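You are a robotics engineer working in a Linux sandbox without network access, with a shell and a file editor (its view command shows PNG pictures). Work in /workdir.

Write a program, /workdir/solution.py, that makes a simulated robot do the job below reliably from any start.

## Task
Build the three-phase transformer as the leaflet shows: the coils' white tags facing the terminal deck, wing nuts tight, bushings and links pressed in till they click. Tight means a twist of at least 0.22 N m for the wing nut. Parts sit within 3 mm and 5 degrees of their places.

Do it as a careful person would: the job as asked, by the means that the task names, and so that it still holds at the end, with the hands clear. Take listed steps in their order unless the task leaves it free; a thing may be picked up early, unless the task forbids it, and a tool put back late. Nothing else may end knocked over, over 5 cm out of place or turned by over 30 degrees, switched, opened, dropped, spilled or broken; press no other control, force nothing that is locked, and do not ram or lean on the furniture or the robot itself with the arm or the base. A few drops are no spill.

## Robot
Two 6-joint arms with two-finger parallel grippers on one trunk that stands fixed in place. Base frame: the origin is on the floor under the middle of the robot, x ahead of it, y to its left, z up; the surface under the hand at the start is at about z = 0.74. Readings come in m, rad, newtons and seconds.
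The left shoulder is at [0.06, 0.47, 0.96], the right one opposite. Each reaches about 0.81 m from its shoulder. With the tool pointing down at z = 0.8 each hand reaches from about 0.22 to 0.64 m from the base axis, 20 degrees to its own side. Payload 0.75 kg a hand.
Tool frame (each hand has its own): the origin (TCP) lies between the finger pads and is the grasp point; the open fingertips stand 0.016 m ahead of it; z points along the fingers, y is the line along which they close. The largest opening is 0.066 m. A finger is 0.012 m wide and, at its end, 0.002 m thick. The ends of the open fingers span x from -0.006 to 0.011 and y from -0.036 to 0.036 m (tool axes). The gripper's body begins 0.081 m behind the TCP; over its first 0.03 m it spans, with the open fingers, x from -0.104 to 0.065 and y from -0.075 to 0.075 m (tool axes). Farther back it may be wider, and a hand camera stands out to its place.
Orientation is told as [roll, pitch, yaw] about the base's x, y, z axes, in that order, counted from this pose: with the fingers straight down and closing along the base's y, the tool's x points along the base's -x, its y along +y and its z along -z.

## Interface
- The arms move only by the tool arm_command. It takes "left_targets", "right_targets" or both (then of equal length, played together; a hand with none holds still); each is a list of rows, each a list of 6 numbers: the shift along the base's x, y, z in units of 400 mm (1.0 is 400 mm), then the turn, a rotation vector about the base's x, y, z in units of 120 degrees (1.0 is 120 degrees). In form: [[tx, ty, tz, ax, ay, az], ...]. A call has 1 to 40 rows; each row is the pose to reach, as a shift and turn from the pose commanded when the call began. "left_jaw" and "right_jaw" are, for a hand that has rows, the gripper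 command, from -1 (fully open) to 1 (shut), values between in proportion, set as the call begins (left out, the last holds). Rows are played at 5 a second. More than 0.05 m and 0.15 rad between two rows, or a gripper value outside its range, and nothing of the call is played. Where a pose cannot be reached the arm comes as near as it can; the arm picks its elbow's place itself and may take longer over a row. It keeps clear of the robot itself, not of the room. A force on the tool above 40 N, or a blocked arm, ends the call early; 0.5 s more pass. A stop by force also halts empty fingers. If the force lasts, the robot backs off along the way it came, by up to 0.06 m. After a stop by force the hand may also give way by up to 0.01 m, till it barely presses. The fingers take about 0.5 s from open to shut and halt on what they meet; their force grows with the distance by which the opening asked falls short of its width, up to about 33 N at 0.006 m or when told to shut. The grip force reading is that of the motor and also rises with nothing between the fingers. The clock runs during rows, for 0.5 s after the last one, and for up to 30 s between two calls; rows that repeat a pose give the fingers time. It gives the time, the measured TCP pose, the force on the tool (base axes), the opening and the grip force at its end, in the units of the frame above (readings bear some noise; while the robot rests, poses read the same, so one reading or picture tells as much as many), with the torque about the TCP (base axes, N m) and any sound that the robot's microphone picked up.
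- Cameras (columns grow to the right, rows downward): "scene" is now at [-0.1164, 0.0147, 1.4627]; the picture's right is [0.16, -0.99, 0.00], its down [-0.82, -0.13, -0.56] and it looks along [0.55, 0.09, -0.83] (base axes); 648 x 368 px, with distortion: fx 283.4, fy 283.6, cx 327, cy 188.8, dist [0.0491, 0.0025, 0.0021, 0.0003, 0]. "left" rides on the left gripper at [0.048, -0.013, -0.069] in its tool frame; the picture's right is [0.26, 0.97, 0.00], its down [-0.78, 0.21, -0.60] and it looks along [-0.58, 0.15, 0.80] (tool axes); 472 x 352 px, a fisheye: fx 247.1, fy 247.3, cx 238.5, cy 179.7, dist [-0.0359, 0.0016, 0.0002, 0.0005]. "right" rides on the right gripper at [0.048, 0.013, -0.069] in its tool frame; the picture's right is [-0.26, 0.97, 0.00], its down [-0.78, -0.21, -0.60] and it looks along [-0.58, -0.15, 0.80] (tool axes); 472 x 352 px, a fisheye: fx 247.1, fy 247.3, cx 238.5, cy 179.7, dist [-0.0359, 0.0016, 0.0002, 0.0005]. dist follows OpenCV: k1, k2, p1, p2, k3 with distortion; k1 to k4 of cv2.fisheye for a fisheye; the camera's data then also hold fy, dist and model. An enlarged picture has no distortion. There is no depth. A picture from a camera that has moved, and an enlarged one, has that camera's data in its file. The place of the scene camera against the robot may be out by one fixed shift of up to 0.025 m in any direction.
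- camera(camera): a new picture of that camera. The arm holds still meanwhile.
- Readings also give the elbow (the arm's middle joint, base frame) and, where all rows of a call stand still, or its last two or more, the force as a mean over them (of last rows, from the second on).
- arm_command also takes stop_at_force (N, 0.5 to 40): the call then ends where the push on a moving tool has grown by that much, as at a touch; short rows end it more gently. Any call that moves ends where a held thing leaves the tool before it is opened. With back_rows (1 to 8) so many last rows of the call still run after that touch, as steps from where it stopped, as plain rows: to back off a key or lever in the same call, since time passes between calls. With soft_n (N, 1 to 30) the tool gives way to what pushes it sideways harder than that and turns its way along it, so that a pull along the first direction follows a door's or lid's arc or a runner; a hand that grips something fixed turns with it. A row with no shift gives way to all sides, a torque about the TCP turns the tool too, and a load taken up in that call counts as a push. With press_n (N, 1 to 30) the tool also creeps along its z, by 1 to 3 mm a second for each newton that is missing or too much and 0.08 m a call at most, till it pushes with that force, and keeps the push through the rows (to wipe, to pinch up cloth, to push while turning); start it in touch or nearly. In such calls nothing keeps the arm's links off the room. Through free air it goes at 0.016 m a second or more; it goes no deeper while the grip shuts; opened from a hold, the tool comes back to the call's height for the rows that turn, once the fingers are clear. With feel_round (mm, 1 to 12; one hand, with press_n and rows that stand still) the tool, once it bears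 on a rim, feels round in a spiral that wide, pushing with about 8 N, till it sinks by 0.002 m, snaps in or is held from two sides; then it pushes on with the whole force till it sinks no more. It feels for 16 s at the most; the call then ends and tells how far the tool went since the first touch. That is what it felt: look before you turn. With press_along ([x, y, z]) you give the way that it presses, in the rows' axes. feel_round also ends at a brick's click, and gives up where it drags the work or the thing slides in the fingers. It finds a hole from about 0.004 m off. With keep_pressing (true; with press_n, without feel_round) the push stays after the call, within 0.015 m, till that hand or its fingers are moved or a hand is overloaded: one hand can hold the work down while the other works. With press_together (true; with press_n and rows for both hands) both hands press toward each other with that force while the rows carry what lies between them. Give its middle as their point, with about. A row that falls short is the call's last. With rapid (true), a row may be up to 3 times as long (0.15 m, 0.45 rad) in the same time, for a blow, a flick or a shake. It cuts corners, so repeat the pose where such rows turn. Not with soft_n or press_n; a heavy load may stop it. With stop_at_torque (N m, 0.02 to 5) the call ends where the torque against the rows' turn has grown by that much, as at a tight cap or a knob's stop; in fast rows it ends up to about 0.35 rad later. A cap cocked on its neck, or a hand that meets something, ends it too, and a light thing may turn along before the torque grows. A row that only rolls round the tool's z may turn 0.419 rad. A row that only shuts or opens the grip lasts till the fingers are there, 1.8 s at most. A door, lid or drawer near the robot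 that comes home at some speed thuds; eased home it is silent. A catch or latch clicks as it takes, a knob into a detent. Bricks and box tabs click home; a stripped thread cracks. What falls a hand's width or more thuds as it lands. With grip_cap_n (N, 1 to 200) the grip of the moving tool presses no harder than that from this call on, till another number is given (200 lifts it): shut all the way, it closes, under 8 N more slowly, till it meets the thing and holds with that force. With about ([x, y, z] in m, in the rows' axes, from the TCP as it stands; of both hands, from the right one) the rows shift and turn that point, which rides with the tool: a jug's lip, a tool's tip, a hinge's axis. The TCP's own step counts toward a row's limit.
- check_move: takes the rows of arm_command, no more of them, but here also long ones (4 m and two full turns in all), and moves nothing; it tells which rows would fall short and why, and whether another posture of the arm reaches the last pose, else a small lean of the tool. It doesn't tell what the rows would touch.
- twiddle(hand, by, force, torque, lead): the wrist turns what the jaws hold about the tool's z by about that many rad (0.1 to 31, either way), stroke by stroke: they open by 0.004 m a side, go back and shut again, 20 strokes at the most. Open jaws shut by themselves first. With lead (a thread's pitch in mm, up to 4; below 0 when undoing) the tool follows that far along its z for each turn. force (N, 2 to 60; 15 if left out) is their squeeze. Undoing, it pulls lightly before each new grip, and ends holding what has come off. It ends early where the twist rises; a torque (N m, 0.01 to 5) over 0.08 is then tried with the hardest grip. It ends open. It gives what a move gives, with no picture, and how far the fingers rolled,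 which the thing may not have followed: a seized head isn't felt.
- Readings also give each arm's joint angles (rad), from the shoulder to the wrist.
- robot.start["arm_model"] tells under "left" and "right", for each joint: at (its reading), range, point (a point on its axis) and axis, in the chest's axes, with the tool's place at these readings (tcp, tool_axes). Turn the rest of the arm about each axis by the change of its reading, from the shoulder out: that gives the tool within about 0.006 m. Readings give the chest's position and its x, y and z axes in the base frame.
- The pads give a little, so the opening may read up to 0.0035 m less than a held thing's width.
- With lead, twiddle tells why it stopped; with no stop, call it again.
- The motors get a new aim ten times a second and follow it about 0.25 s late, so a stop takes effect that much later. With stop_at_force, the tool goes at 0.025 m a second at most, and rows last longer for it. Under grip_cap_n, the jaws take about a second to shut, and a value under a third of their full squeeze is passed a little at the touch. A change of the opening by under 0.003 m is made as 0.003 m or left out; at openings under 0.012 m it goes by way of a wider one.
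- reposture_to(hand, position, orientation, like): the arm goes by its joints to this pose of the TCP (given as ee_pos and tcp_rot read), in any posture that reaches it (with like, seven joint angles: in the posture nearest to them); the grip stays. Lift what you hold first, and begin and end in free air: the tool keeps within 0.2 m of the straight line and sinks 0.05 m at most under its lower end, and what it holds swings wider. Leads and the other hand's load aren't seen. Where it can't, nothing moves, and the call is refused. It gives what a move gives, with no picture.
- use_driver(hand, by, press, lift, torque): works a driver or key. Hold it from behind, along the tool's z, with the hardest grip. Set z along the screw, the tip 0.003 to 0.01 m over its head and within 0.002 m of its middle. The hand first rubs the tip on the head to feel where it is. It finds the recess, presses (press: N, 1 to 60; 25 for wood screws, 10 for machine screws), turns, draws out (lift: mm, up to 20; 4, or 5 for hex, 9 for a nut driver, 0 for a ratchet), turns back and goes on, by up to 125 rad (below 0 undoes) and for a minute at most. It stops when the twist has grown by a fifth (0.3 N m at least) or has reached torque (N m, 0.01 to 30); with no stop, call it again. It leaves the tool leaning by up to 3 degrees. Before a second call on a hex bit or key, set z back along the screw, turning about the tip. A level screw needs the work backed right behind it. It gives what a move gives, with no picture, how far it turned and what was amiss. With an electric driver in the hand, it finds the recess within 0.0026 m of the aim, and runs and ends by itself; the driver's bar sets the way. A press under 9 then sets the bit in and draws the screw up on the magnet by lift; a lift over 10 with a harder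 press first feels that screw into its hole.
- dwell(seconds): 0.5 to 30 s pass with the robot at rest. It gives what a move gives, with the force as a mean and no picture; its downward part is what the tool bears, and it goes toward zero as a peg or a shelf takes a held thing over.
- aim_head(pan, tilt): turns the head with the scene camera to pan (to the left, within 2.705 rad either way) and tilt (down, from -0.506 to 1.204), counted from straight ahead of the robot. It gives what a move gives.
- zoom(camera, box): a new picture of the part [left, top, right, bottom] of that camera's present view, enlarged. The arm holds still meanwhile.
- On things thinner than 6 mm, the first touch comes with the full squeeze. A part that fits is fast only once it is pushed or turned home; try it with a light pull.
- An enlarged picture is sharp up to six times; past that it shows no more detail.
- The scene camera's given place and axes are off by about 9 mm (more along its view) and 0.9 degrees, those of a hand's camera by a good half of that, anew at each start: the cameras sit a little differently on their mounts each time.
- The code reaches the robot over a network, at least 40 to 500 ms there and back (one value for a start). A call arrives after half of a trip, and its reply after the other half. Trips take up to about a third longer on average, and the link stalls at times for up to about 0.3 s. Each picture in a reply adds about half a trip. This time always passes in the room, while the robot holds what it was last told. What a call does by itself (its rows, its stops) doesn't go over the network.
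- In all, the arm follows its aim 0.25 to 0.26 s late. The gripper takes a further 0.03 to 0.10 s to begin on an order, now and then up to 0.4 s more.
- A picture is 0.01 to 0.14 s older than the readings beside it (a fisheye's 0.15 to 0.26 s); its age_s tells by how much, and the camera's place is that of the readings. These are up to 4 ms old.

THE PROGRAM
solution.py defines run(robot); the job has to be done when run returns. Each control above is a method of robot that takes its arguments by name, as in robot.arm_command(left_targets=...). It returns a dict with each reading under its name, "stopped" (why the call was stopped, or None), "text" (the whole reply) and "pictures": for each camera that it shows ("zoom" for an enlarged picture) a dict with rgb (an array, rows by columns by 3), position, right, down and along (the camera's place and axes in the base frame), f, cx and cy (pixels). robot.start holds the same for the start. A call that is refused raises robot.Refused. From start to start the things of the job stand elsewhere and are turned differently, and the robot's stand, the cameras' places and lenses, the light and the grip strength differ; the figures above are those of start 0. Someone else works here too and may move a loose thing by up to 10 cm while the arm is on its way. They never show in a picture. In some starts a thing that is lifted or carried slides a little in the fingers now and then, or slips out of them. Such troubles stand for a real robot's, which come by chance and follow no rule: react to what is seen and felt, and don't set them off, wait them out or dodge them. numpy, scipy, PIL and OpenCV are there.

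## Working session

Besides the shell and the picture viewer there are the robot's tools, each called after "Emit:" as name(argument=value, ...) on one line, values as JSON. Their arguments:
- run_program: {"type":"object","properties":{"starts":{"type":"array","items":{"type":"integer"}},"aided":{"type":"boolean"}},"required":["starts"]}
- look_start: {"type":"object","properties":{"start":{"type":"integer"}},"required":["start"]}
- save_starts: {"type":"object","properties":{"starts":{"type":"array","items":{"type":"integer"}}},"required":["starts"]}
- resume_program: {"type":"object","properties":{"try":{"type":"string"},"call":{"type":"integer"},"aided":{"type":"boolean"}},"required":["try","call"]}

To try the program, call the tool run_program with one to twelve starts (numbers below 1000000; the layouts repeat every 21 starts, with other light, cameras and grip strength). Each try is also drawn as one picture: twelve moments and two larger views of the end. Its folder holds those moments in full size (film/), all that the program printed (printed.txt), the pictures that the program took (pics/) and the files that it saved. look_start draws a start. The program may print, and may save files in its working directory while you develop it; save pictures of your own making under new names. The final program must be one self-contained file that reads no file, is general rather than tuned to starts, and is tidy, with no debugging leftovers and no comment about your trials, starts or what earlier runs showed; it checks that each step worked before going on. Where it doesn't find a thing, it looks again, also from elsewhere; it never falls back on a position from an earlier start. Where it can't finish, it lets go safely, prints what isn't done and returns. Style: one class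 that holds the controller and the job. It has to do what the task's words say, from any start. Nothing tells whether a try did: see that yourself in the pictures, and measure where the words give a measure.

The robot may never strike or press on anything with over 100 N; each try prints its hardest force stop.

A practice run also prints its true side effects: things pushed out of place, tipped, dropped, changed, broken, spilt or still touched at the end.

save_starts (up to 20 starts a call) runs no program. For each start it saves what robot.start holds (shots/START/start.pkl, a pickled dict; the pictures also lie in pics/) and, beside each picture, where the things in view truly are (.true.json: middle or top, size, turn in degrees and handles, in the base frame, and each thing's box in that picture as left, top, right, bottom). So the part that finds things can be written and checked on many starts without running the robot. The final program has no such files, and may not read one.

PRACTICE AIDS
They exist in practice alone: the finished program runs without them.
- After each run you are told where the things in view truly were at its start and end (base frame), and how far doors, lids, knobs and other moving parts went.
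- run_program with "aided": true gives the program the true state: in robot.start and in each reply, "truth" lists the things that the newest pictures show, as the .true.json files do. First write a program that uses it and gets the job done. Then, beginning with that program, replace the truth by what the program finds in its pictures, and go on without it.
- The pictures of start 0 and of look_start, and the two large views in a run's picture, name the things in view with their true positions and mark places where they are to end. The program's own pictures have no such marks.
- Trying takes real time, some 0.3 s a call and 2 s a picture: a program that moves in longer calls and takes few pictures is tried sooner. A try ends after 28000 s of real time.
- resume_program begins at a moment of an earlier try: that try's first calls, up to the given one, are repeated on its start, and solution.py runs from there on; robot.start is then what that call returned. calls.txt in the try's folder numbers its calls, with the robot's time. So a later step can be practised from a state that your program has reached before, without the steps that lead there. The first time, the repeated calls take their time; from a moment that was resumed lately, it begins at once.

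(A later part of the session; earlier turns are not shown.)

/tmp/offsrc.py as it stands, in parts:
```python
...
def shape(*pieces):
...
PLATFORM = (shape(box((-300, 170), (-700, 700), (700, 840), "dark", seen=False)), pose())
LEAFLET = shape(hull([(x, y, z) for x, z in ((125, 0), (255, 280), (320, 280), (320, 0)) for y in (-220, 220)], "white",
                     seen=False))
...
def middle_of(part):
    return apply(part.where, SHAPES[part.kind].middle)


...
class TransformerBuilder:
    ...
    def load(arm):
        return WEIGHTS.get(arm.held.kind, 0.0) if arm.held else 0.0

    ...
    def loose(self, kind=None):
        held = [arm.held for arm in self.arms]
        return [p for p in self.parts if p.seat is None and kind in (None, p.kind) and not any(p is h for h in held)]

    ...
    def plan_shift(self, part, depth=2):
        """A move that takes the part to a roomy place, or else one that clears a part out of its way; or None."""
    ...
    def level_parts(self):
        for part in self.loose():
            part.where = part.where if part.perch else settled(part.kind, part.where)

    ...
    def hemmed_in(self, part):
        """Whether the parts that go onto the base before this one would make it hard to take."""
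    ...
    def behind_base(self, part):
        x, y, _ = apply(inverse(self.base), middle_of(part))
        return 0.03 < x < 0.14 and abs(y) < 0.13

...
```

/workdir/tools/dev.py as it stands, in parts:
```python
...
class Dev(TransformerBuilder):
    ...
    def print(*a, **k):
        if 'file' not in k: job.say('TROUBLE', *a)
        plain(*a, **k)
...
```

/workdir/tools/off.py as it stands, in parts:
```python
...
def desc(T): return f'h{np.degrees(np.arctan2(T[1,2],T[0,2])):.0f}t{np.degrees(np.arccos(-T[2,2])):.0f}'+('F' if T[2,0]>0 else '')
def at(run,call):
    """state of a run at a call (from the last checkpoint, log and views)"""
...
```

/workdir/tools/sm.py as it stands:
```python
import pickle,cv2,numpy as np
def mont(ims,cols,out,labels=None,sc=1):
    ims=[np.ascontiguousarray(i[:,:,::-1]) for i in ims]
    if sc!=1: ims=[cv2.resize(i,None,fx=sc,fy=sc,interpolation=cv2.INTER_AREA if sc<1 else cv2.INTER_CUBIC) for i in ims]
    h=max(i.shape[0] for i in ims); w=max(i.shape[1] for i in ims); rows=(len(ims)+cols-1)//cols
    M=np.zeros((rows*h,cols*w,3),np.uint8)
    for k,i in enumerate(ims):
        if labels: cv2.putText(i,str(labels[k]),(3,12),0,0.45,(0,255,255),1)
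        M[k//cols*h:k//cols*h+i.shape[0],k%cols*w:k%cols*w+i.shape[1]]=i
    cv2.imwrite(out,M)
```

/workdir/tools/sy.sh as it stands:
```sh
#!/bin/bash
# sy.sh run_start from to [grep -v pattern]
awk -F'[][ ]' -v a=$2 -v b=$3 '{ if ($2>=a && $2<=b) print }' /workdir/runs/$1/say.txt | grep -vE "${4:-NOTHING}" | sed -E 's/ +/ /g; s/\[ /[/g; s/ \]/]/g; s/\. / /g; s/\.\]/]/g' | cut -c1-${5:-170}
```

```bash
cd /workdir; python tools/rep.py 34 | cut -c1-260; grep -v "glide\|shut" runs/034_start14/say.txt | cut -c1-170 | sed -n 1,200p | grep -A200 -m1 MOVE | head -110
```

```text
034_start0 Sred v 
  <85 v34 TROUBLE red: the part is not where it was thought to be> Sred v 
  <130 v53 TROUBLE red: the part is not where it was thought to be> Sred v 
  <175 v72 TROUBLE red: the part is not where it was thought to be> Sred v [219:the held thing left the tool; ] 
  <219 v90 TROUBLE red: the part slipped out of the fingers> 
  <230 v98 CRASH n occurred:> 
Traceback (most recent call last): 
  File "solution.py", line 2528, in run 
    experiment(job) 
    ~~~~~~~~~~^^^^^ 
  File "solution.py", line 2554, in experiment 
    require(s.calibrate(), "no base"); s.survey(); s.search([kind for kind in KIT if kind != "rest"]); s.clear_base() 
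                                                                                                       ~~~~~~~~~~~~^^ 
  File "solution.py", line 2337, in clear_base 
    self.recover(None) 
    ~~~~~~~~~~~~^^^^^^ 
  File "solution.py", line 2484, in recover 
    if s.tries > 3: raise RuntimeError('dev: enough tries') 
                    ^^^^^^^^^^^^^^^^^^^^^^^^^^^^^^^^^^^^^^^ 
RuntimeError: dev: enough tries | 509s real 972
034_start11 | 132s real 311
034_start14 Sred 
  <70 v29 TROUBLE red: the part is not where it was thought to be> Sred Sred Rbus [185:the held thing left the tool; ] 
  <185 v80 TROUBLE bushing: the part slipped out of the fingers> 
  <196 v88 SURVEY missing ['bushing']> Sred Sred 
  <221 v95 TROUBLE red: the part is not where it was thought to be> Rbus Sred | 827s real 1394
034_start19 Sinn 
  <70 v29 TROUBLE inner: the part is not where it was thought to be> 
  <77 v31 TROUBLE look round bushing> Sinn | 352s real 829
[59 v25 113s] MOVE red right slide rake 4.2 [639. -66. 768.] h14t39 [  2. -56.  -0.] w24
[62 v26 152s]    part bushing 0.64/246 [-0.2  1.3  1.6] [-0.4  0.5 -1. ]
[64 v27 154s]    part bushing 0.61/246 [ 0.2 -0.2  0.2] [-0.8  1.1 -0.2]
[68 v28 160s]    load True 0.62 4 [0.1 0.6 0.4] [-1.3  0.5  1.3]
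[70 v29 167s] TROUBLE red: the part is not where it was thought to be
[70 v29 167s]   put away, strength 12.2
[72 v30 177s]    load True 0.59 8 [-0.9 -0.7  1.2] [ 1.2 -3.7 -1.2]
[77 v31 184s]    part bushing 0.60/246 [-1.6 -1.6  2.2] [0.2 0.1 2.7]
[88 v39 193s] SURVEY missing []
[88 v39 193s] MOVE red right slide rake 4.2 [640. -65. 768.] h20t39F [  1. -56.  -0.] w24
[91 v40 232s]    part bushing 0.71/145 [-1.9 -2.5  3.1] [-0.4 -0.1  0.5]
[93 v41 234s]    part bushing 0.63/141 [ 0.3  0.1 -0.3] [-0.3 -0.1 -0.1]
[97 v42 240s]    load True 0.58 4 [-1.9  0.2  1.4] [-0.1 -0.4 -0.1]
[100 v44 247s]    load True 0.55 8 [ 0.2 -0.  -0.3] [0.1 0.2 0.1]
[100 v44 247s]   RAKE red 4.2 [642. -64. 768.] h24t39F h165t7 [  1. -56.  -0.]
[101 v44 269s]        rake [68. 15. 77.] err [ 3.7 -2.4 -0.5] [-5. -3. -1.] F [0. 1. 2.] w 22.7
[102 v44 270s]        rake [68. 15. 63.] err [-1.  -1.5 -2.9] [-1.  0.  3.] F [1. 0. 0.] w 22.7
[103 v45 270s]    part red 0.76/43 [-2.5 -3.5 -0.9] [ 0.6  3.  -1.4]
[104 v45 272s]        rake [65. 12. 63.] err [ 0.  1. -0.] [-0.  1. -0.] F [ 7.  6. -2.] w 22.7
[105 v45 274s]        rake [65. 12. 42.] err [ 0.1 -0.5  0.5] [-4.  2. -4.] F [-1. -2.  1.] w 22.7
[108 v47 276s]        rake [ 65. -12.  42.] err [-3.7 10.5  3.9] [ 9. -2. 10.] F [ 7.  6. -2.] w 22.7
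[111 v49 278s]        rake [ 66. -44.  42.] err [-4.1 10.8  5.9] [ 8. -8.  8.] F [ 6.  6. -2.] w 22.7
[114 v51 281s]        rake [ 66. -44.  77.] err [-0.9  2.2  1.4] [ 2. -0.  3.] F [ 3.  2. -3.] w 22.7
[119 v55 288s]    load True 0.6 4 [ 0.4 -0.   0.3] [0.1 1.2 0.1]
[119 v55 288s]   RAKE red 4.6 [ 640. -100.  768.] h19t36F h-168t7 [  1. -24.  -0.]
[120 v55 304s]        rake [ 65. -21.  77.] err [-3.   0.9 -1.4] [-3.  5.  2.] F [-2. -1.  1.] w 22.7
[121 v55 306s]        rake [ 65. -21.  63.] err [1.4 2.  2.4] [ 4. -7.  2.] F [-2.  0.  1.] w 22.7
[122 v56 306s]    part red 0.38/51 [-0.4 -1.4 -0.7] [ 0.4  3.2 -0. ]
[123 v56 308s]        rake [ 65. -21.  63.] err [-0.5  0.  -0.3] [-3.  3. -1.] F [-5. -4.  1.] w 22.7
[124 v56 309s]        rake [ 65. -21.  42.] err [-0.3  0.6  1.4] [ 5.  1. -1.] F [0. 0. 0.] w 22.7
[127 v58 312s]        rake [ 66. -45.  42.] err [-2.7  8.3  1.1] [ 5. -2.  9.] F [ 7.  5. -2.] w 22.7
[130 v60 314s]        rake [ 66. -45.  77.] err [ 0.3  0.2 -3.2] [-0.  4.  3.] F [ 1.  1. -4.] w 22.7
[135 v64 321s]    load True 0.61 4 [-0.  0. -0.] [-0.1  0.  -0.1]
[135 v64 321s]   RAKE red 4.8 [ 641. -106.  768.] h79t47F h138t8 [  0. -16.  -0.]
[136 v64 338s]        rake [ 66. -27.  77.] err [-1.3  0.2  1.9] [-5.  1.  1.] F [-5. -2. -0.] w 22.7
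[137 v64 339s]        rake [ 66. -27.  63.] err [-1.9 -0.4 -3.5] [-2.  9.  1.] F [-8. -2.  0.] w 22.7
[138 v65 339s]    part red 0.75/47 [ 1.6 -1.5  0. ] [-0.1 -0.6  0. ]
[139 v65 341s]        rake [ 68. -29.  63.] err [0.5 1.7 3.9] [-0. -3. -6.] F [ 6.  3. -2.] w 22.7
[140 v65 342s]        rake [ 68. -29.  63.] err [ 1.3 -0.7  2.9] [  4. -14.   4.] F [ 1.  0. -0.] w 22.7
[141 v65 343s]        rake [ 68. -29.  63.] err [-0.3 -1.4 -1.4] [ 2.  4. -5.] F [-7. -3.  0.] w 22.7
[142 v65 345s]        rake [ 68. -29.  42.] err [-2.3 -2.7 -8.4] [-7. 18. -3.] F [-1. -2.  1.] w 22.7
[145 v67 347s]        rake [ 68. -45.  42.] err [-4.9  3.9 -6.5] [-2. 20.  7.] F [10.  6. -4.] w 22.7
[148 v69 350s]        rake [ 68. -45.  77.] err [-1.2 -2.2 -9.7] [-7. 22.  1.] F [ 2.  1. -3.] w 22.7
[153 v73 357s]    load True 0.55 8 [ 0.5 -1.1  2.1] [1.6 3.1 1.5]
[155 v74 372s]    load True 0.58 8 [ 1.6  0.4 -0.1] [-0.5  3.5 -0.2]
[160 v75 378s]    part bushing 0.66/146 [ 5.6 -1.3 -0.2] [0.2 0.1 2.8]
[160 v75 378s] MOVE red right slide hook 3.5 [ 643. -112.  768.] h65t30 [ -0. -10.   0.] w40
[163 v76 415s]    part red 0.80/182 [-1.3 -2.  -0.3] [-0.9 -0.2 -1.7]
[165 v77 417s]    part red 0.70/168 [ 0.  -0.4  0.6] [-0.1 -0.1  0. ]
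[168 v77 422s]        push 0.0 [-1.5 -1.1 -2.4] [ 0. -1.  1.] F [ 5.  2. -2.] w 39.8
[176 v78 432s]    part red 0.78/186 [ 0.2  5.6 -0.6] [-0.1  0.2  2.1]
[176 v78 432s] MOVE bushing right rough 0.7 [ 642. -177.  753.] h67t45F h-173t45F [ 356. -519.  753.] w42 a0 M10.3/12.2
[180 v79 476s]    part bushing 0.57/238 [ 6.7 -0.6  1.7] [ 1.7  0.7 -0.4]
[182 v80 478s]    part bushing 0.55/230 [-0.   0.   0.1] [ 0.2  0.1 -0. ]
[185 v80 484s]    robot: arm_command ['stopped in row 4 (right hand): the held thing left the tool; the commanded pose is now the measured one'] stopped in row 4 (right h
[185 v80 484s] TROUBLE bushing: the part slipped out of the fingers
[196 v88 495s] SURVEY missing ['bushing']
[196 v88 495s] MOVE red right slide hook 1.9 [ 642. -118.  768.] h60t30 [  -0. -120.    0.] w32
[199 v89 535s]    part red 0.75/188 [ 0.2  1.  -0.2] [-0.9 -0.1  0.4]
[201 v90 538s]    part red 0.69/167 [-0.3  0.2  0.3] [ 0.1 -0.2  0. ]
[204 v90 542s]        push 0.0 [ 8.7 -2.4 13.4] [ 24. -20. -17.] F [-8. -8. 20.] w 32.5
[210 v91 550s]    part red 0.77/196 [-1.1 10.6 -0.9] [-0.3  0.1  3.8]
[210 v91 550s] MOVE red right slide rake 3.0 [ 650. -110.  768.] h58t42 [  -5. -136.   -0.] w24
[213 v92 590s]    part bushing 0.58/237 [1.6 3.  2.6] [ 0.5  0.2 -0.3]
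[215 v93 592s]    part bushing 0.59/246 [-0.2 -0.5 -0.2] [ 1.2  0.5 -0. ]
[219 v94 598s]    load True 0.62 4 [ 0.9 -1.1  1.2] [ 1.9  0.3 -2. ]
[221 v95 606s] TROUBLE red: the part is not where it was thought to be
[221 v95 606s]   put away, strength 12.2
[223 v96 615s]    load True 0.6 4 [-1.1  0.8  1.1] [-1.7 -4.1  1.5]
[228 v97 622s]    part bushing 0.60/247 [11.5  1.6  2.1] [ 0.5  0.1 -1.7]
[239 v105 631s] SURVEY missing []
[239 v105 631s] MOVE bushing right rough 0.6 [ 649. -172.  753.] h60t29F h-60t29F [ 477. -286.  753.] w24 a0 M10.6/12.2
[242 v106 671s]    part bushing 0.70/222 [ 0.7 -1.1  1.6] [-0.2  0.  -0.3]
[244 v107 674s]    part bushing 0.65/217 [-0.3  0.   0.5] [-0.7  0.  -0.1]
[248 v108 679s]    load True 0.57 4 [0.7 0.3 0.8] [-0.8 -0.6  1.4]
[251 v109 691s]    load True 0.61 4 [-0.1 -0.   0.1] [-0.  0.  0.]
[256 v110 698s]    part bushing 0.73/232 [ 0.7 -1.8  1.1] [ 0.2  0.3 -0.3]
[256 v110 698s] MOVE red right slide rake 3.0 [ 651. -109.  768.] h64t39F [  -6. -136.   -0.] w24
[259 v111 736s]    part bushing 0.67/142 [-1.8 -3.2  2.5] [-0.8 -0.2  0.6]
[261 v112 738s]    part bushing 0.69/131 [ 0.   0.2 -0.5] [ 0.   0.  -0.1]
[266 v113 744s]    load True 0.61 4 [-0.5  0.3 -0.7] [-0.2 -0.7 -0.2]
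[269 v115 753s]    load True 0.61 4 [-0.3 -0.2  0.2] [ 0.3 -0.5  0.2]
[269 v115 753s]   RAKE red 3.0 [ 650. -108.  768.] h17t35F h127t2 [  -6. -136.   -0.]
[270 v115 769s]        rake [ 76. -29.  77.] err [ 0.6 -1.5 -0. ] [  9. -19.   4.] F [-2. -2. -0.] w 23.0
[271 v115 770s]        rake [ 76. -29.  63.] err [-2.  -0.7 -2.8] [-1.  6.  3.] F [0. 0. 0.] w 23.0
[272 v116 770s]    part red 0.94/27 [-1.5 -3.1 -0.1] [-0.4  2.3 -0. ]
[273 v116 772s]        rake [ 75. -32.  63.] err [-0.2  0.5 -3. ] [-2.  4. -9.] F [ 7.  5. -3.] w 23.0
[274 v116 773s]        rake [ 75. -32.  63.] err [-0.8  2.3 -3. ] [ 2. -3.  8.] F [ 7.  6. -2.] w 23.0
[275 v116 774s]        rake [ 75. -32.  63.] err [0.8 1.8 5.1] [ 1. -1. -1.] F [ 2.  1. -2.] w 23.0
[276 v116 776s]        rake [ 75. -32.  42.] err [-0.9  1.1 -4.4] [1. 4. 1.] F [1. 1. 1.] w 23.0
[279 v118 778s]        rake [ 74. -48.  42.] err [-4.5  4.6 -6.4] [-2.  6.  7.] F [ 7.  6. -3.] w 23.0
[282 v120 780s]        rake [ 73. -72.  42.] err [-0.9  2.9 -4.5] [-3.  2.  2.] F [ 8.  4. -3.] w 23.0
[285 v122 782s]        rake [ 72. -96.  42.] err [-2.2  5.7 -3.9] [1. 7. 4.] F [ 7.  4. -2.] w 23.0
[288 v124 784s]        rake [  71. -120.   42.] err [-2.3  6.5 -3. ] [-1.  2. 11.] F [ 7.  5. -2.] w 23.0
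[291 v126 786s]        rake [  70. -144.   42.] err [-1.4  6.4 -3.9] [-0.  1. 10.] F [ 7.  4. -3.] w 23.0
[294 v128 788s]        rake [  69. -168.   42.] err [-0.9  5.  -3.3] [-3.  2. 11.] F [ 6.  4. -3.] w 23.0
[297 v130 791s]        rake [  69. -168.   77.] err [-1.9  0.9 -4.9] [-5. 11.  6.] F [ 1.  0. -4.] w 23.0
[302 v134 801s]    load True 0.66 4 [ 0.5  0.2 -0.1] [-0.2  1.  -0.2]
[304 v135 809s]    load True 0.5 8 [-0.6 -0.   0.9] [-0.3 -0.8 -0.2]
[309 v136 816s]    part bushing 0.67/142 [ 2.1 -2.   0.6] [-0.  -0.   0.3]
[318 v144 827s] SURVEY missing []
[318 v144 827s] LEFT behind []
[318 v144 827s] real 1394
```

```bash
cd /workdir; for k in 11 19 0; do echo == $k; grep -v "glide\|shut" runs/034_start$k/say.txt | cut -c1-150 | grep -A200 -m1 "MOVE\|LEFT" | head -44; done; cat tools/vw.py | head -30; cat tools/sq.sh
```

```text
== 11
[66 v33 132s] LEFT behind [('nut', array([622.,  43., 748.]))]
[66 v33 132s] real 311
== 19
[59 v25 108s] MOVE inner right slide rake 3.4 [649.  20. 772.] h34t52F [  -4. -152.   -0.] w24
[62 v26 148s]    part bushing 0.64/151 [-1.   1.6 -0.1] [-0.  -0.1 -0.2]
[64 v27 150s]    part bushing 0.55/148 [ 0.  -0.2  0.1] [ 0.1  0.2 -0. ]
[68 v28 155s]    load True 0.43 8 [-0.4 -0.3 -0.3] [0.9 0.  0.9]
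[70 v29 161s] TROUBLE inner: the part is not where it was thought to be
[70 v29 161s]   put away, strength 12.2
[72 v30 172s]    load True 0.55 8 [-0.4 -0.1  0.4] [-0.2  0.  -0.2]
[77 v31 180s]    part bushing 0.01/151 [-0.  -0.1  0. ] [ 0.  0. -0.]
[77 v31 180s] TROUBLE look round bushing
[88 v40 190s] SURVEY missing []
[88 v40 190s] MOVE inner right slide rake 3.4 [649.  20. 772.] h33t52F [  -4. -152.   -0.] w24
[91 v41 229s]    part bushing 0.76/152 [ 4.3 -1.6  0.3] [ 0.   0.3 -1.1]
[93 v42 230s]    part bushing 0.65/145 [-0.4 -0.2 -0.6] [ 0.  -0.4 -0.2]
[97 v43 235s]    load True 0.59 4 [-0.4 -1.5  0.2] [ 3.2 -0.   3.2]
[100 v45 244s]    load True 0.45 8 [-0.  -0.   0.2] [-0.  0. -0.]
[100 v45 244s]   RAKE inner 3.3 [649.  19. 772.] h31t52F h38t7 [  -4. -152.   -0.]
[101 v45 264s]        rake [74. 53. 85.] err [-2.9  0.8 -5.6] [-10.  -2.  11.] F [-3. -3.  0.] w 23.2
[102 v45 265s]        rake [74. 53. 71.] err [1.5 0.2 5.8] [12. -4. -7.] F [ 0. -0.  1.] w 23.2
[103 v46 265s]    part inner 0.71/105 [-2.6 -1.4 -2.4] [ 0.1 -0.3 -0. ]
[104 v46 267s]        rake [71. 52. 71.] err [ 1.8 -1.3 -1.8] [-0.  3. -6.] F [ 8.  8. -3.] w 23.2
[105 v46 268s]        rake [71. 52. 71.] err [ 1.1 -2.5 -0.2] [-8.  1. -2.] F [ 7.  8. -3.] w 23.2
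[106 v46 268s]        rake [71. 52. 71.] err [-0.2 -2.8 -2.1] [-4.  8. -5.] F [ 8.  7. -3.] w 23.2
[107 v46 270s]        rake [71. 52. 50.] err [ 1.3 -1.4  1.8] [ 1. -0. -7.] F [-7. -7.  1.] w 23.2
[110 v48 272s]        rake [71. 28. 50.] err [-2.1  1.4  1.2] [2. 7. 2.] F [ 7.  8. -3.] w 23.2
[113 v50 274s]        rake [70. -4. 50.] err [ 1.5 -3.   0.4] [-2.  4. -9.] F [ 6.  5. -3.] w 23.2
[116 v52 275s]        rake [ 70. -28.  50.] err [-0.7 -0.   0.6] [ 2.  3. -2.] F [ 7.  7. -3.] w 23.2
[119 v54 277s]        rake [ 70. -52.  50.] err [-0.1 -0.6  0.7] [ 3.  1. -4.] F [ 5.  5. -3.] w 23.2
[122 v56 278s]        rake [ 69. -76.  50.] err [-0.3 -1.6  1.1] [ 2.  1. -5.] F [-4. -3. -0.] w 23.2
[125 v58 280s]        rake [  69. -100.   50.] err [ 0.  -1.   0.3] [ 6.  2. -2.] F [-5. -5.  1.] w 23.2
[128 v60 282s]        rake [  69. -100.   85.] err [-0.8 -0.   0.2] [-1.  5. -3.] F [ 2.  1. -3.] w 23.2
[133 v64 292s]    load True 0.54 8 [-0.1  0.4 -0.4] [-0.4 -0.5 -0.5]
[135 v65 307s]    load True 0.54 8 [-0.1  0.   0.2] [-0.2  0.  -0.2]
[140 v66 314s]    part bushing 0.77/150 [ 0.1 -2.6  0.5] [-0.   0.4  0.7]
[149 v74 352s] SURVEY missing []
[149 v74 352s] LEFT behind [('inner', array([645., -17., 760.]))]
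[149 v74 352s] real 829
== 0
[58 v25 116s] MOVE red right slide rake 3.0 [642. -18. 768.] h27t43 [  -4. -144.   -0.] w24
[58 v25 116s] MOVE bushing right relay 8.0 [ 533. -322.  753.] h-171t16F h180t5F [ 367. -320.  753.] w26 a0 M9.6/12.2
[61 v26 157s]    part bushing 0.65/255 [-2.3  1.4 -1.4] [ 1.1 -0.2 -0.5]
[63 v27 159s]    part bushing 0.58/260 [-1.  -1.4 -1.2] [-1.1  0.2  0.3]
[67 v28 165s]    load True 0.6 4 [-1.   0.  -3.9] [-0.   0.   0.4]
[69 v29 169s]    load True 0.57 4 [ 0.1 -0.  -0.1] [-0.  -0.   0.1]
[74 v30 176s]    part bushing 0.62/264 [0.2 0.4 0.3] [ 0.  -1.  -0.1]
[77 v31 181s]    part bushing 0.59/246 [-0.2 -0.2 -0.7] [ 0.   1.6 -0. ]
[79 v32 184s]    part bushing 0.57/246 [ 0.1  0.5 -0.1] [-0.   1.2 -0.2]
[83 v33 189s]    load True 0.58 4 [0.5 0.5 0.1] [-1.1  0.5  1.2]
[85 v34 194s] TROUBLE red: the part is not where it was thought to be
[85 v34 194s]   put away, strength 12.2
[87 v35 203s]    load True 0.58 4 [-0. -0. -0.] [ 0.1  0.1 -0.1]
[92 v36 210s]    part bushing 0.61/247 [0.7 1.6 0.8] [-1.2 -0.7  0.1]
[103 v44 219s] SURVEY missing []
[103 v44 219s] MOVE red right slide rake 2.9 [641. -18. 768.] h38t45 [  -4. -144.   -0.] w24
[103 v44 219s] MOVE bushing right relay 8.0 [ 321. -298.  753.] h-127t16F h-150t5F [ 363. -327.  753.] w26 a0 M6.4/12.2
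[106 v45 258s]    part bushing 0.70/248 [-0.4 -0.5 -0. ] [ 2.8  1.6 -0.7]
[108 v46 261s]    part bushing 0.56/254 [ 0.  -0.3  0.4] [-0.6 -0.3  0.2]
[112 v47 266s]    load True 0.55 8 [ 0.6  0.1 -0.6] [-0.   1.2  0.4]
[114 v48 271s]    load True 0.54 8 [-0. -0.  0.] [-0.  -0.2  0.1]
[119 v49 278s]    part bushing 0.66/251 [ 0.7 -0.3  0.5] [ 0.8 -1.4  0. ]
[122 v50 283s]    part bushing 0.59/247 [-0.3 -0.1 -0.6] [-0.9  1.6 -0. ]
[124 v51 286s]    part bushing 0.61/253 [ 0.1  0.  -0.1] [-0.8  1.3 -0.3]
[128 v52 291s]    load True 0.6 4 [ 0.5 -1.   0.3] [ 1.8  0.  -2. ]
[130 v53 297s] TROUBLE red: the part is not where it was thought to be
[130 v53 297s]   put away, strength 12.2
[132 v54 306s]    load True 0.57 4 [-0.   0.1  0.1] [-0.   0.   0.1]
[137 v55 313s]    part bushing 0.59/245 [-2.2 -0.6  0.6] [-1.1 -0.6 -0.8]
[148 v63 322s] SURVEY missing []
[148 v63 322s] MOVE red right slide rake 2.9 [642. -18. 768.] h38t44 [  -4. -144.   -0.] w24
[148 v63 322s] MOVE bushing right relay 8.0 [ 318. -301.  753.] h-128t16F h-150t5F [ 363. -327.  753.] w26 a0 M6.3/12.2
[151 v64 361s]    part bushing 0.68/247 [ 0.1 -0.1 -0. ] [ 2.6  1.4 -0.6]
[153 v65 363s]    part bushing 0.56/256 [-0.5 -0.4  0.4] [-0.3 -0.2  0.1]
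[157 v66 369s]    load True 0.57 4 [ 0.7  0.1 -1.2] [-0.   1.3  0.3]
[159 v67 373s]    load True 0.55 8 [ 0.  -0.  -0.1] [-0.  -0.   0.1]
[164 v68 380s]    part bushing 0.69/249 [-0.1  0.2 -0.1] [ 1.  -1.7  0.2]
[167 v69 386s]    part bushing 0.59/247 [ 0.   0.  -0.7] [-1.2  2.1 -0.1]
[169 v70 388s]    part bushing 0.61/252 [ 0.2  0.1 -0.4] [-0.7  1.1 -0.2]
[173 v71 394s]    load True 0.6 4 [ 0.1  0.1 -0.5] [-0.3  0.3  0.3]
[175 v72 401s] TROUBLE red: the part is not where it was thought to be
[175 v72 401s]   put away, strength 12.2
[177 v73 409s]    load True 0.57 4 [-0.  0. -0.] [ 0.1  0.  -0.1]
[182 v74 416s]    part bushing 0.60/248 [-4.9 -2.1  0.3] [-0.8 -0.5 -0.4]
"""vw.py run first last [cols] [scale] [raw]: montage of logged views with the best fit drawn in"""
from lib import *
V=pickle.load(open(f'../runs/{sys.argv[1]}/views.pkl','rb')); ims=[]; labs=[]
idx=[i for part in sys.argv[2].split(',') for i in (range(int(part.split('-')[0]),int(part.split('-')[-1])+1))]
cols=int(sys.argv[3]) if len(sys.argv)>3 else 4; sc=float(sys.argv[4]) if len(sys.argv)>4 else 0.7
for i in idx:
    if i>=len(V): break
    r=V[i]; rgb=cv2.imdecode(r['rgb'],1); v=SimpleNamespace(rgb=(rgb/255).astype(np.float32),where=r['where'],f=r['f'],centre=r['centre'],size=np.array(rgb.shape[1::-1]),blurred={})
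    items=[]; lab=f"{i} {r['camera'][0]}"
    if r['fits'] and len(sys.argv)<=5:
        f=max(r['fits'],key=lambda f:f[2]); oth=[(fingers_shape(round(o/MM)),t,0.001) for o,t in zip(r['openings'],r['tools'])]
        items=[(BASE if f[0]=='base' else SHAPES[f[0]],f[1],oth)]; lab+=f' {f[0]} {f[2]:.2f}'
    im=overlay(v,items,1)
    if im.shape[1]>472: im=im[:,88:560]
    ims.append(im); labs.append(lab)
mont(ims,cols,'../v/t0.png',labs,sc)
#!/bin/bash
# compact one-paragraph log: sq.sh run from to [grep -v pattern]
/workdir/tools/sy.sh $1 $2 $3 "${4:-NOTHING}" 130 | sed -E 's/^\[([0-9]+) (v[0-9]+) [0-9]+s\] (MOVE|INSPECT|TROUBLE)/\n[\1 \2] \3/; s/^\[[0-9]+ (v[0-9]+) [0-9]+s\] (part|load|seat|nut)/\1 \2/; s/^\[[0-9]+ v[0-9]+ [0-9]+s\] //; s/glide True err/g/; s/robot: arm_command//; s/ w ([0-9.]+)$/ w\1/' | awk '/^\[/{printf "\n"} NF{printf "%s; ", $0}' | fold -w 1200; echo
```

```bash
cd /workdir/tools; python vw.py 034_start19 29,44,46,48,49,50,51,63 4 0.7 raw && cp ../v/t0.png ../v/t1.png; python vw.py 034_start14 29,43,45,46,47,95,79,80 4 0.7 raw && cp ../v/t0.png ../v/t2.png;  python vw.py 034_start0 34,53,72,33 4 0.7 raw; python - <<'EOF'
import cv2,numpy as np
a=[cv2.imread(f'/workdir/v/t{i}.png') for i in (1,2,0)]; w=max(i.shape[1] for i in a)
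cv2.imwrite('/workdir/v/t3.png',np.vstack([np.pad(i,((0,0),(0,w-i.shape[1]),(0,0))) for i in a]))
EOF
```

```text
(no output)
```

View /workdir/v/t3.png

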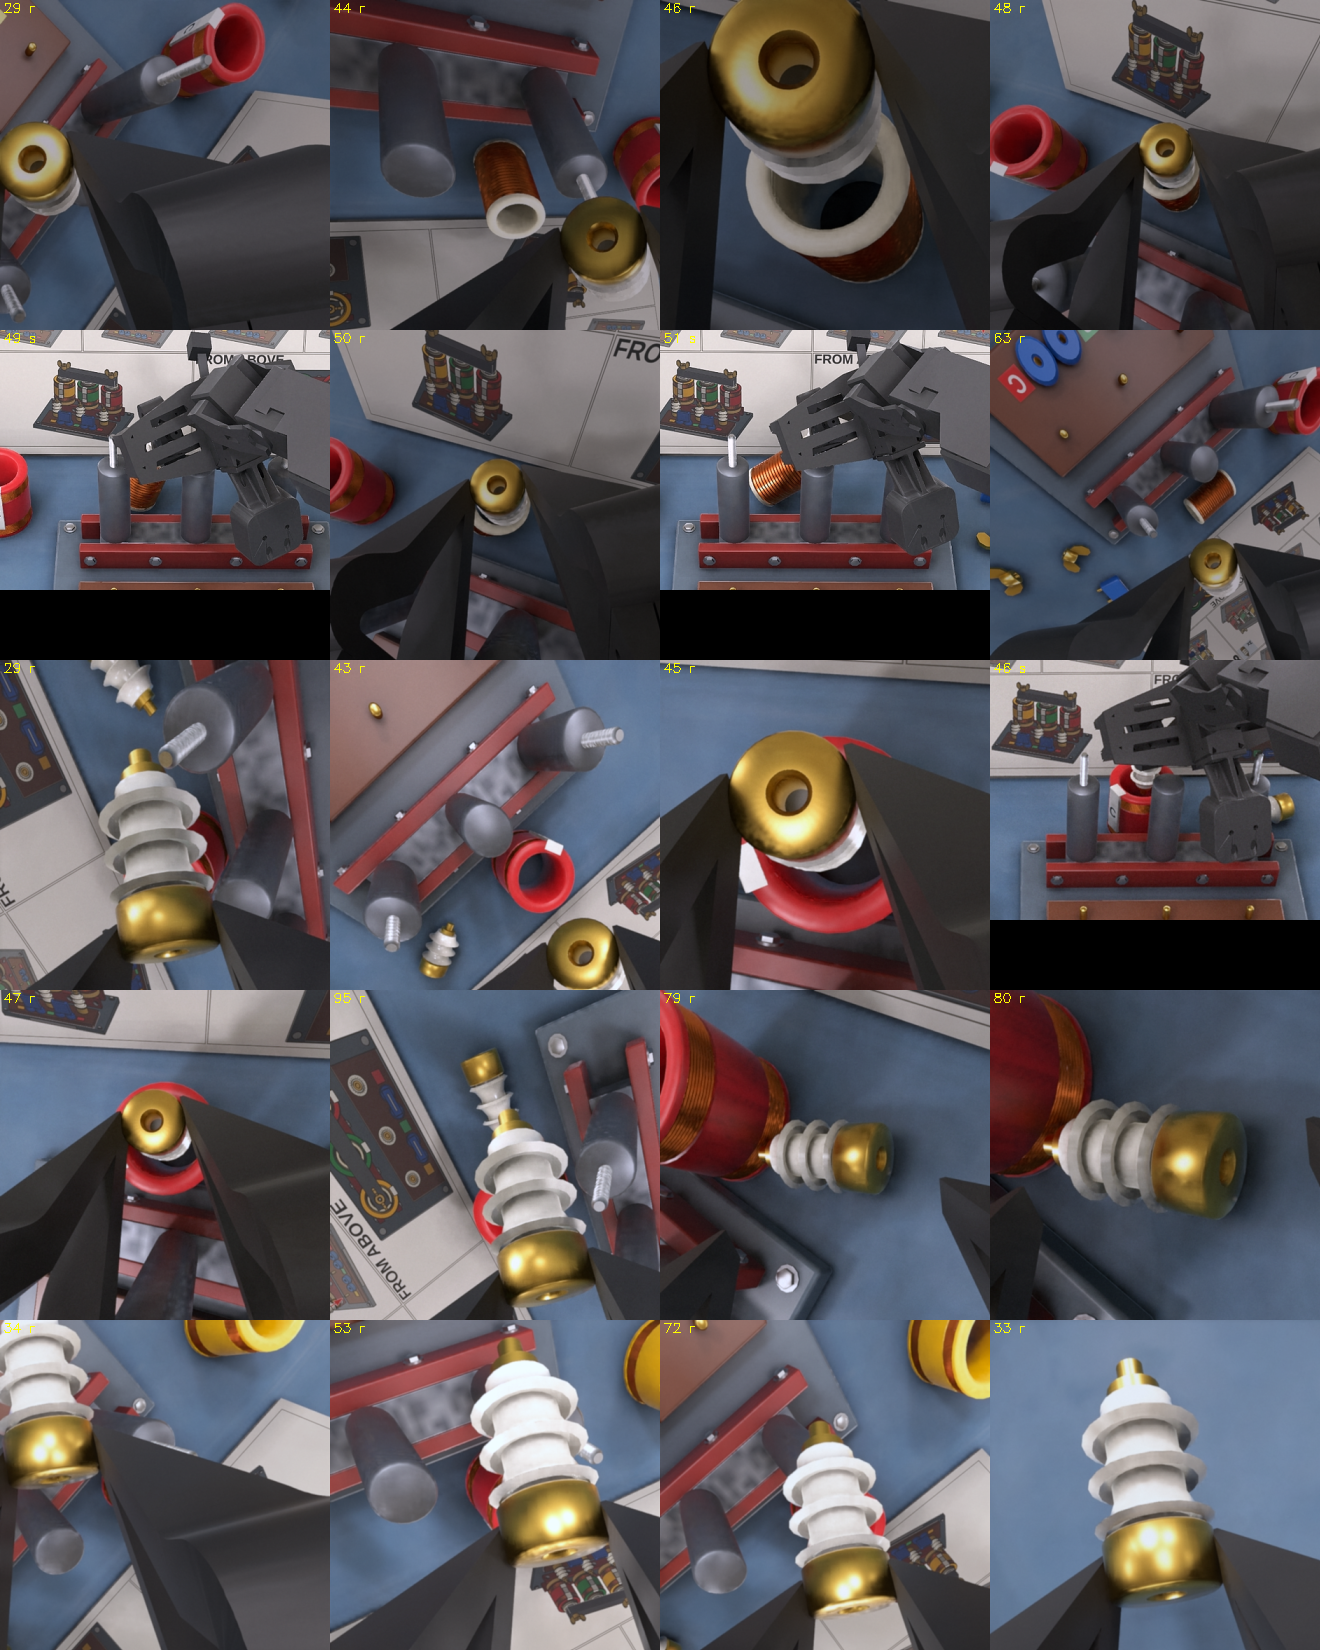

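```bash
cd /workdir/tools; cat > t_.py <<'EOF'
from off import *
s=at('032_start11',58)
V=pickle.load(open('/workdir/runs/034_start11/views.pkl','rb'))[25]
s.base=V['base']; s.fixtures=[PLATFORM,(LEAFLET,s.base)]
s.parts=[SimpleNamespace(kind=p['kind'],where=p['where'],perch=None,seat=None) for p in pickle.load(open('/workdir/runs/034_start11/views.pkl','rb'))[26]['parts']]
s.level_parts()
p=[p for p in s.loose('nut') if s.behind_base(p)][0]
print(s.base[:3,3],middle_of(p),p.where[:3,:3].round(2),s.hemmed_in(p))
for i in range(3):
    t=time.time(); m=s.plan_shift(p)
    if not m: print('none',time.time()-t); continue
    print(getattr(m,'way','lift'),m.part.kind,(middle_of(m.part)*1000).round(),m.arm.hand,f'{m.cost:.1f}',desc(m.take),None if m.stroke is None else (m.stroke*1000).round(),f'{time.time()-t:.0f}s',flush=True)
EOF
timeout 560 python t_.py 2>&1 | cut -c1-220 | head -60; grep -n "def hidden" -A22 ../src/*.py | cut -d- -f3- | head -30
```

```text
[0.57  0.026 0.74 ] [0.622 0.043 0.748] [[ 0.5  -0.    0.87]
 [ 0.87  0.   -0.5 ]
 [-0.    1.    0.  ]] True
rake nut [622.  43. 748.] left 6.1 h-17t48F [ 2. 16. -0.] 70s
none 70.10085535049438
none 71.62139225006104
../src/shapes.py:103:def hidden(eye, points, body, where, grow):
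    """Which points lie behind the body, grown by that much, as seen from the eye."""
    back = inverse(where)
    eye, points = apply(back, eye), apply(back, points)
    rays = points - eye
    length = np.linalg.norm(rays, axis=1)
    to_middle = body.middles - eye
    ahead = np.clip(rays @ to_middle.T / length[:, None], 0, length[:, None])
    off = (to_middle ** 2).sum(1) - 2 * ahead * (rays @ to_middle.T) / length[:, None] + ahead ** 2
    ray, solid = np.nonzero(off < (body.radii + max(grow, 0)) ** 2)
    planes = body.planes[solid]
    height = planes[:, :, :3] @ eye + planes[:, :, 3] - grow
    rate = np.einsum("nkc,nc->nk", planes[:, :, :3], rays[ray])
    cross = -height / np.where(np.abs(rate) < 1e-12, 1e-12, rate)
    enter = np.where(rate < -1e-12, cross, 0).max(1, initial=0)
    leave = np.where(rate >= -1e-12, cross, 1).min(1, initial=1)
    result = np.zeros(len(points), bool)
    result[ray[(enter < leave) & (enter < 1 - (0.0006 + 3 * max(grow, 0)) / length[ray])]] = True
    return result


def skin(solids, spacing):
    """Points about that far apart all over the solids' faces."""
```

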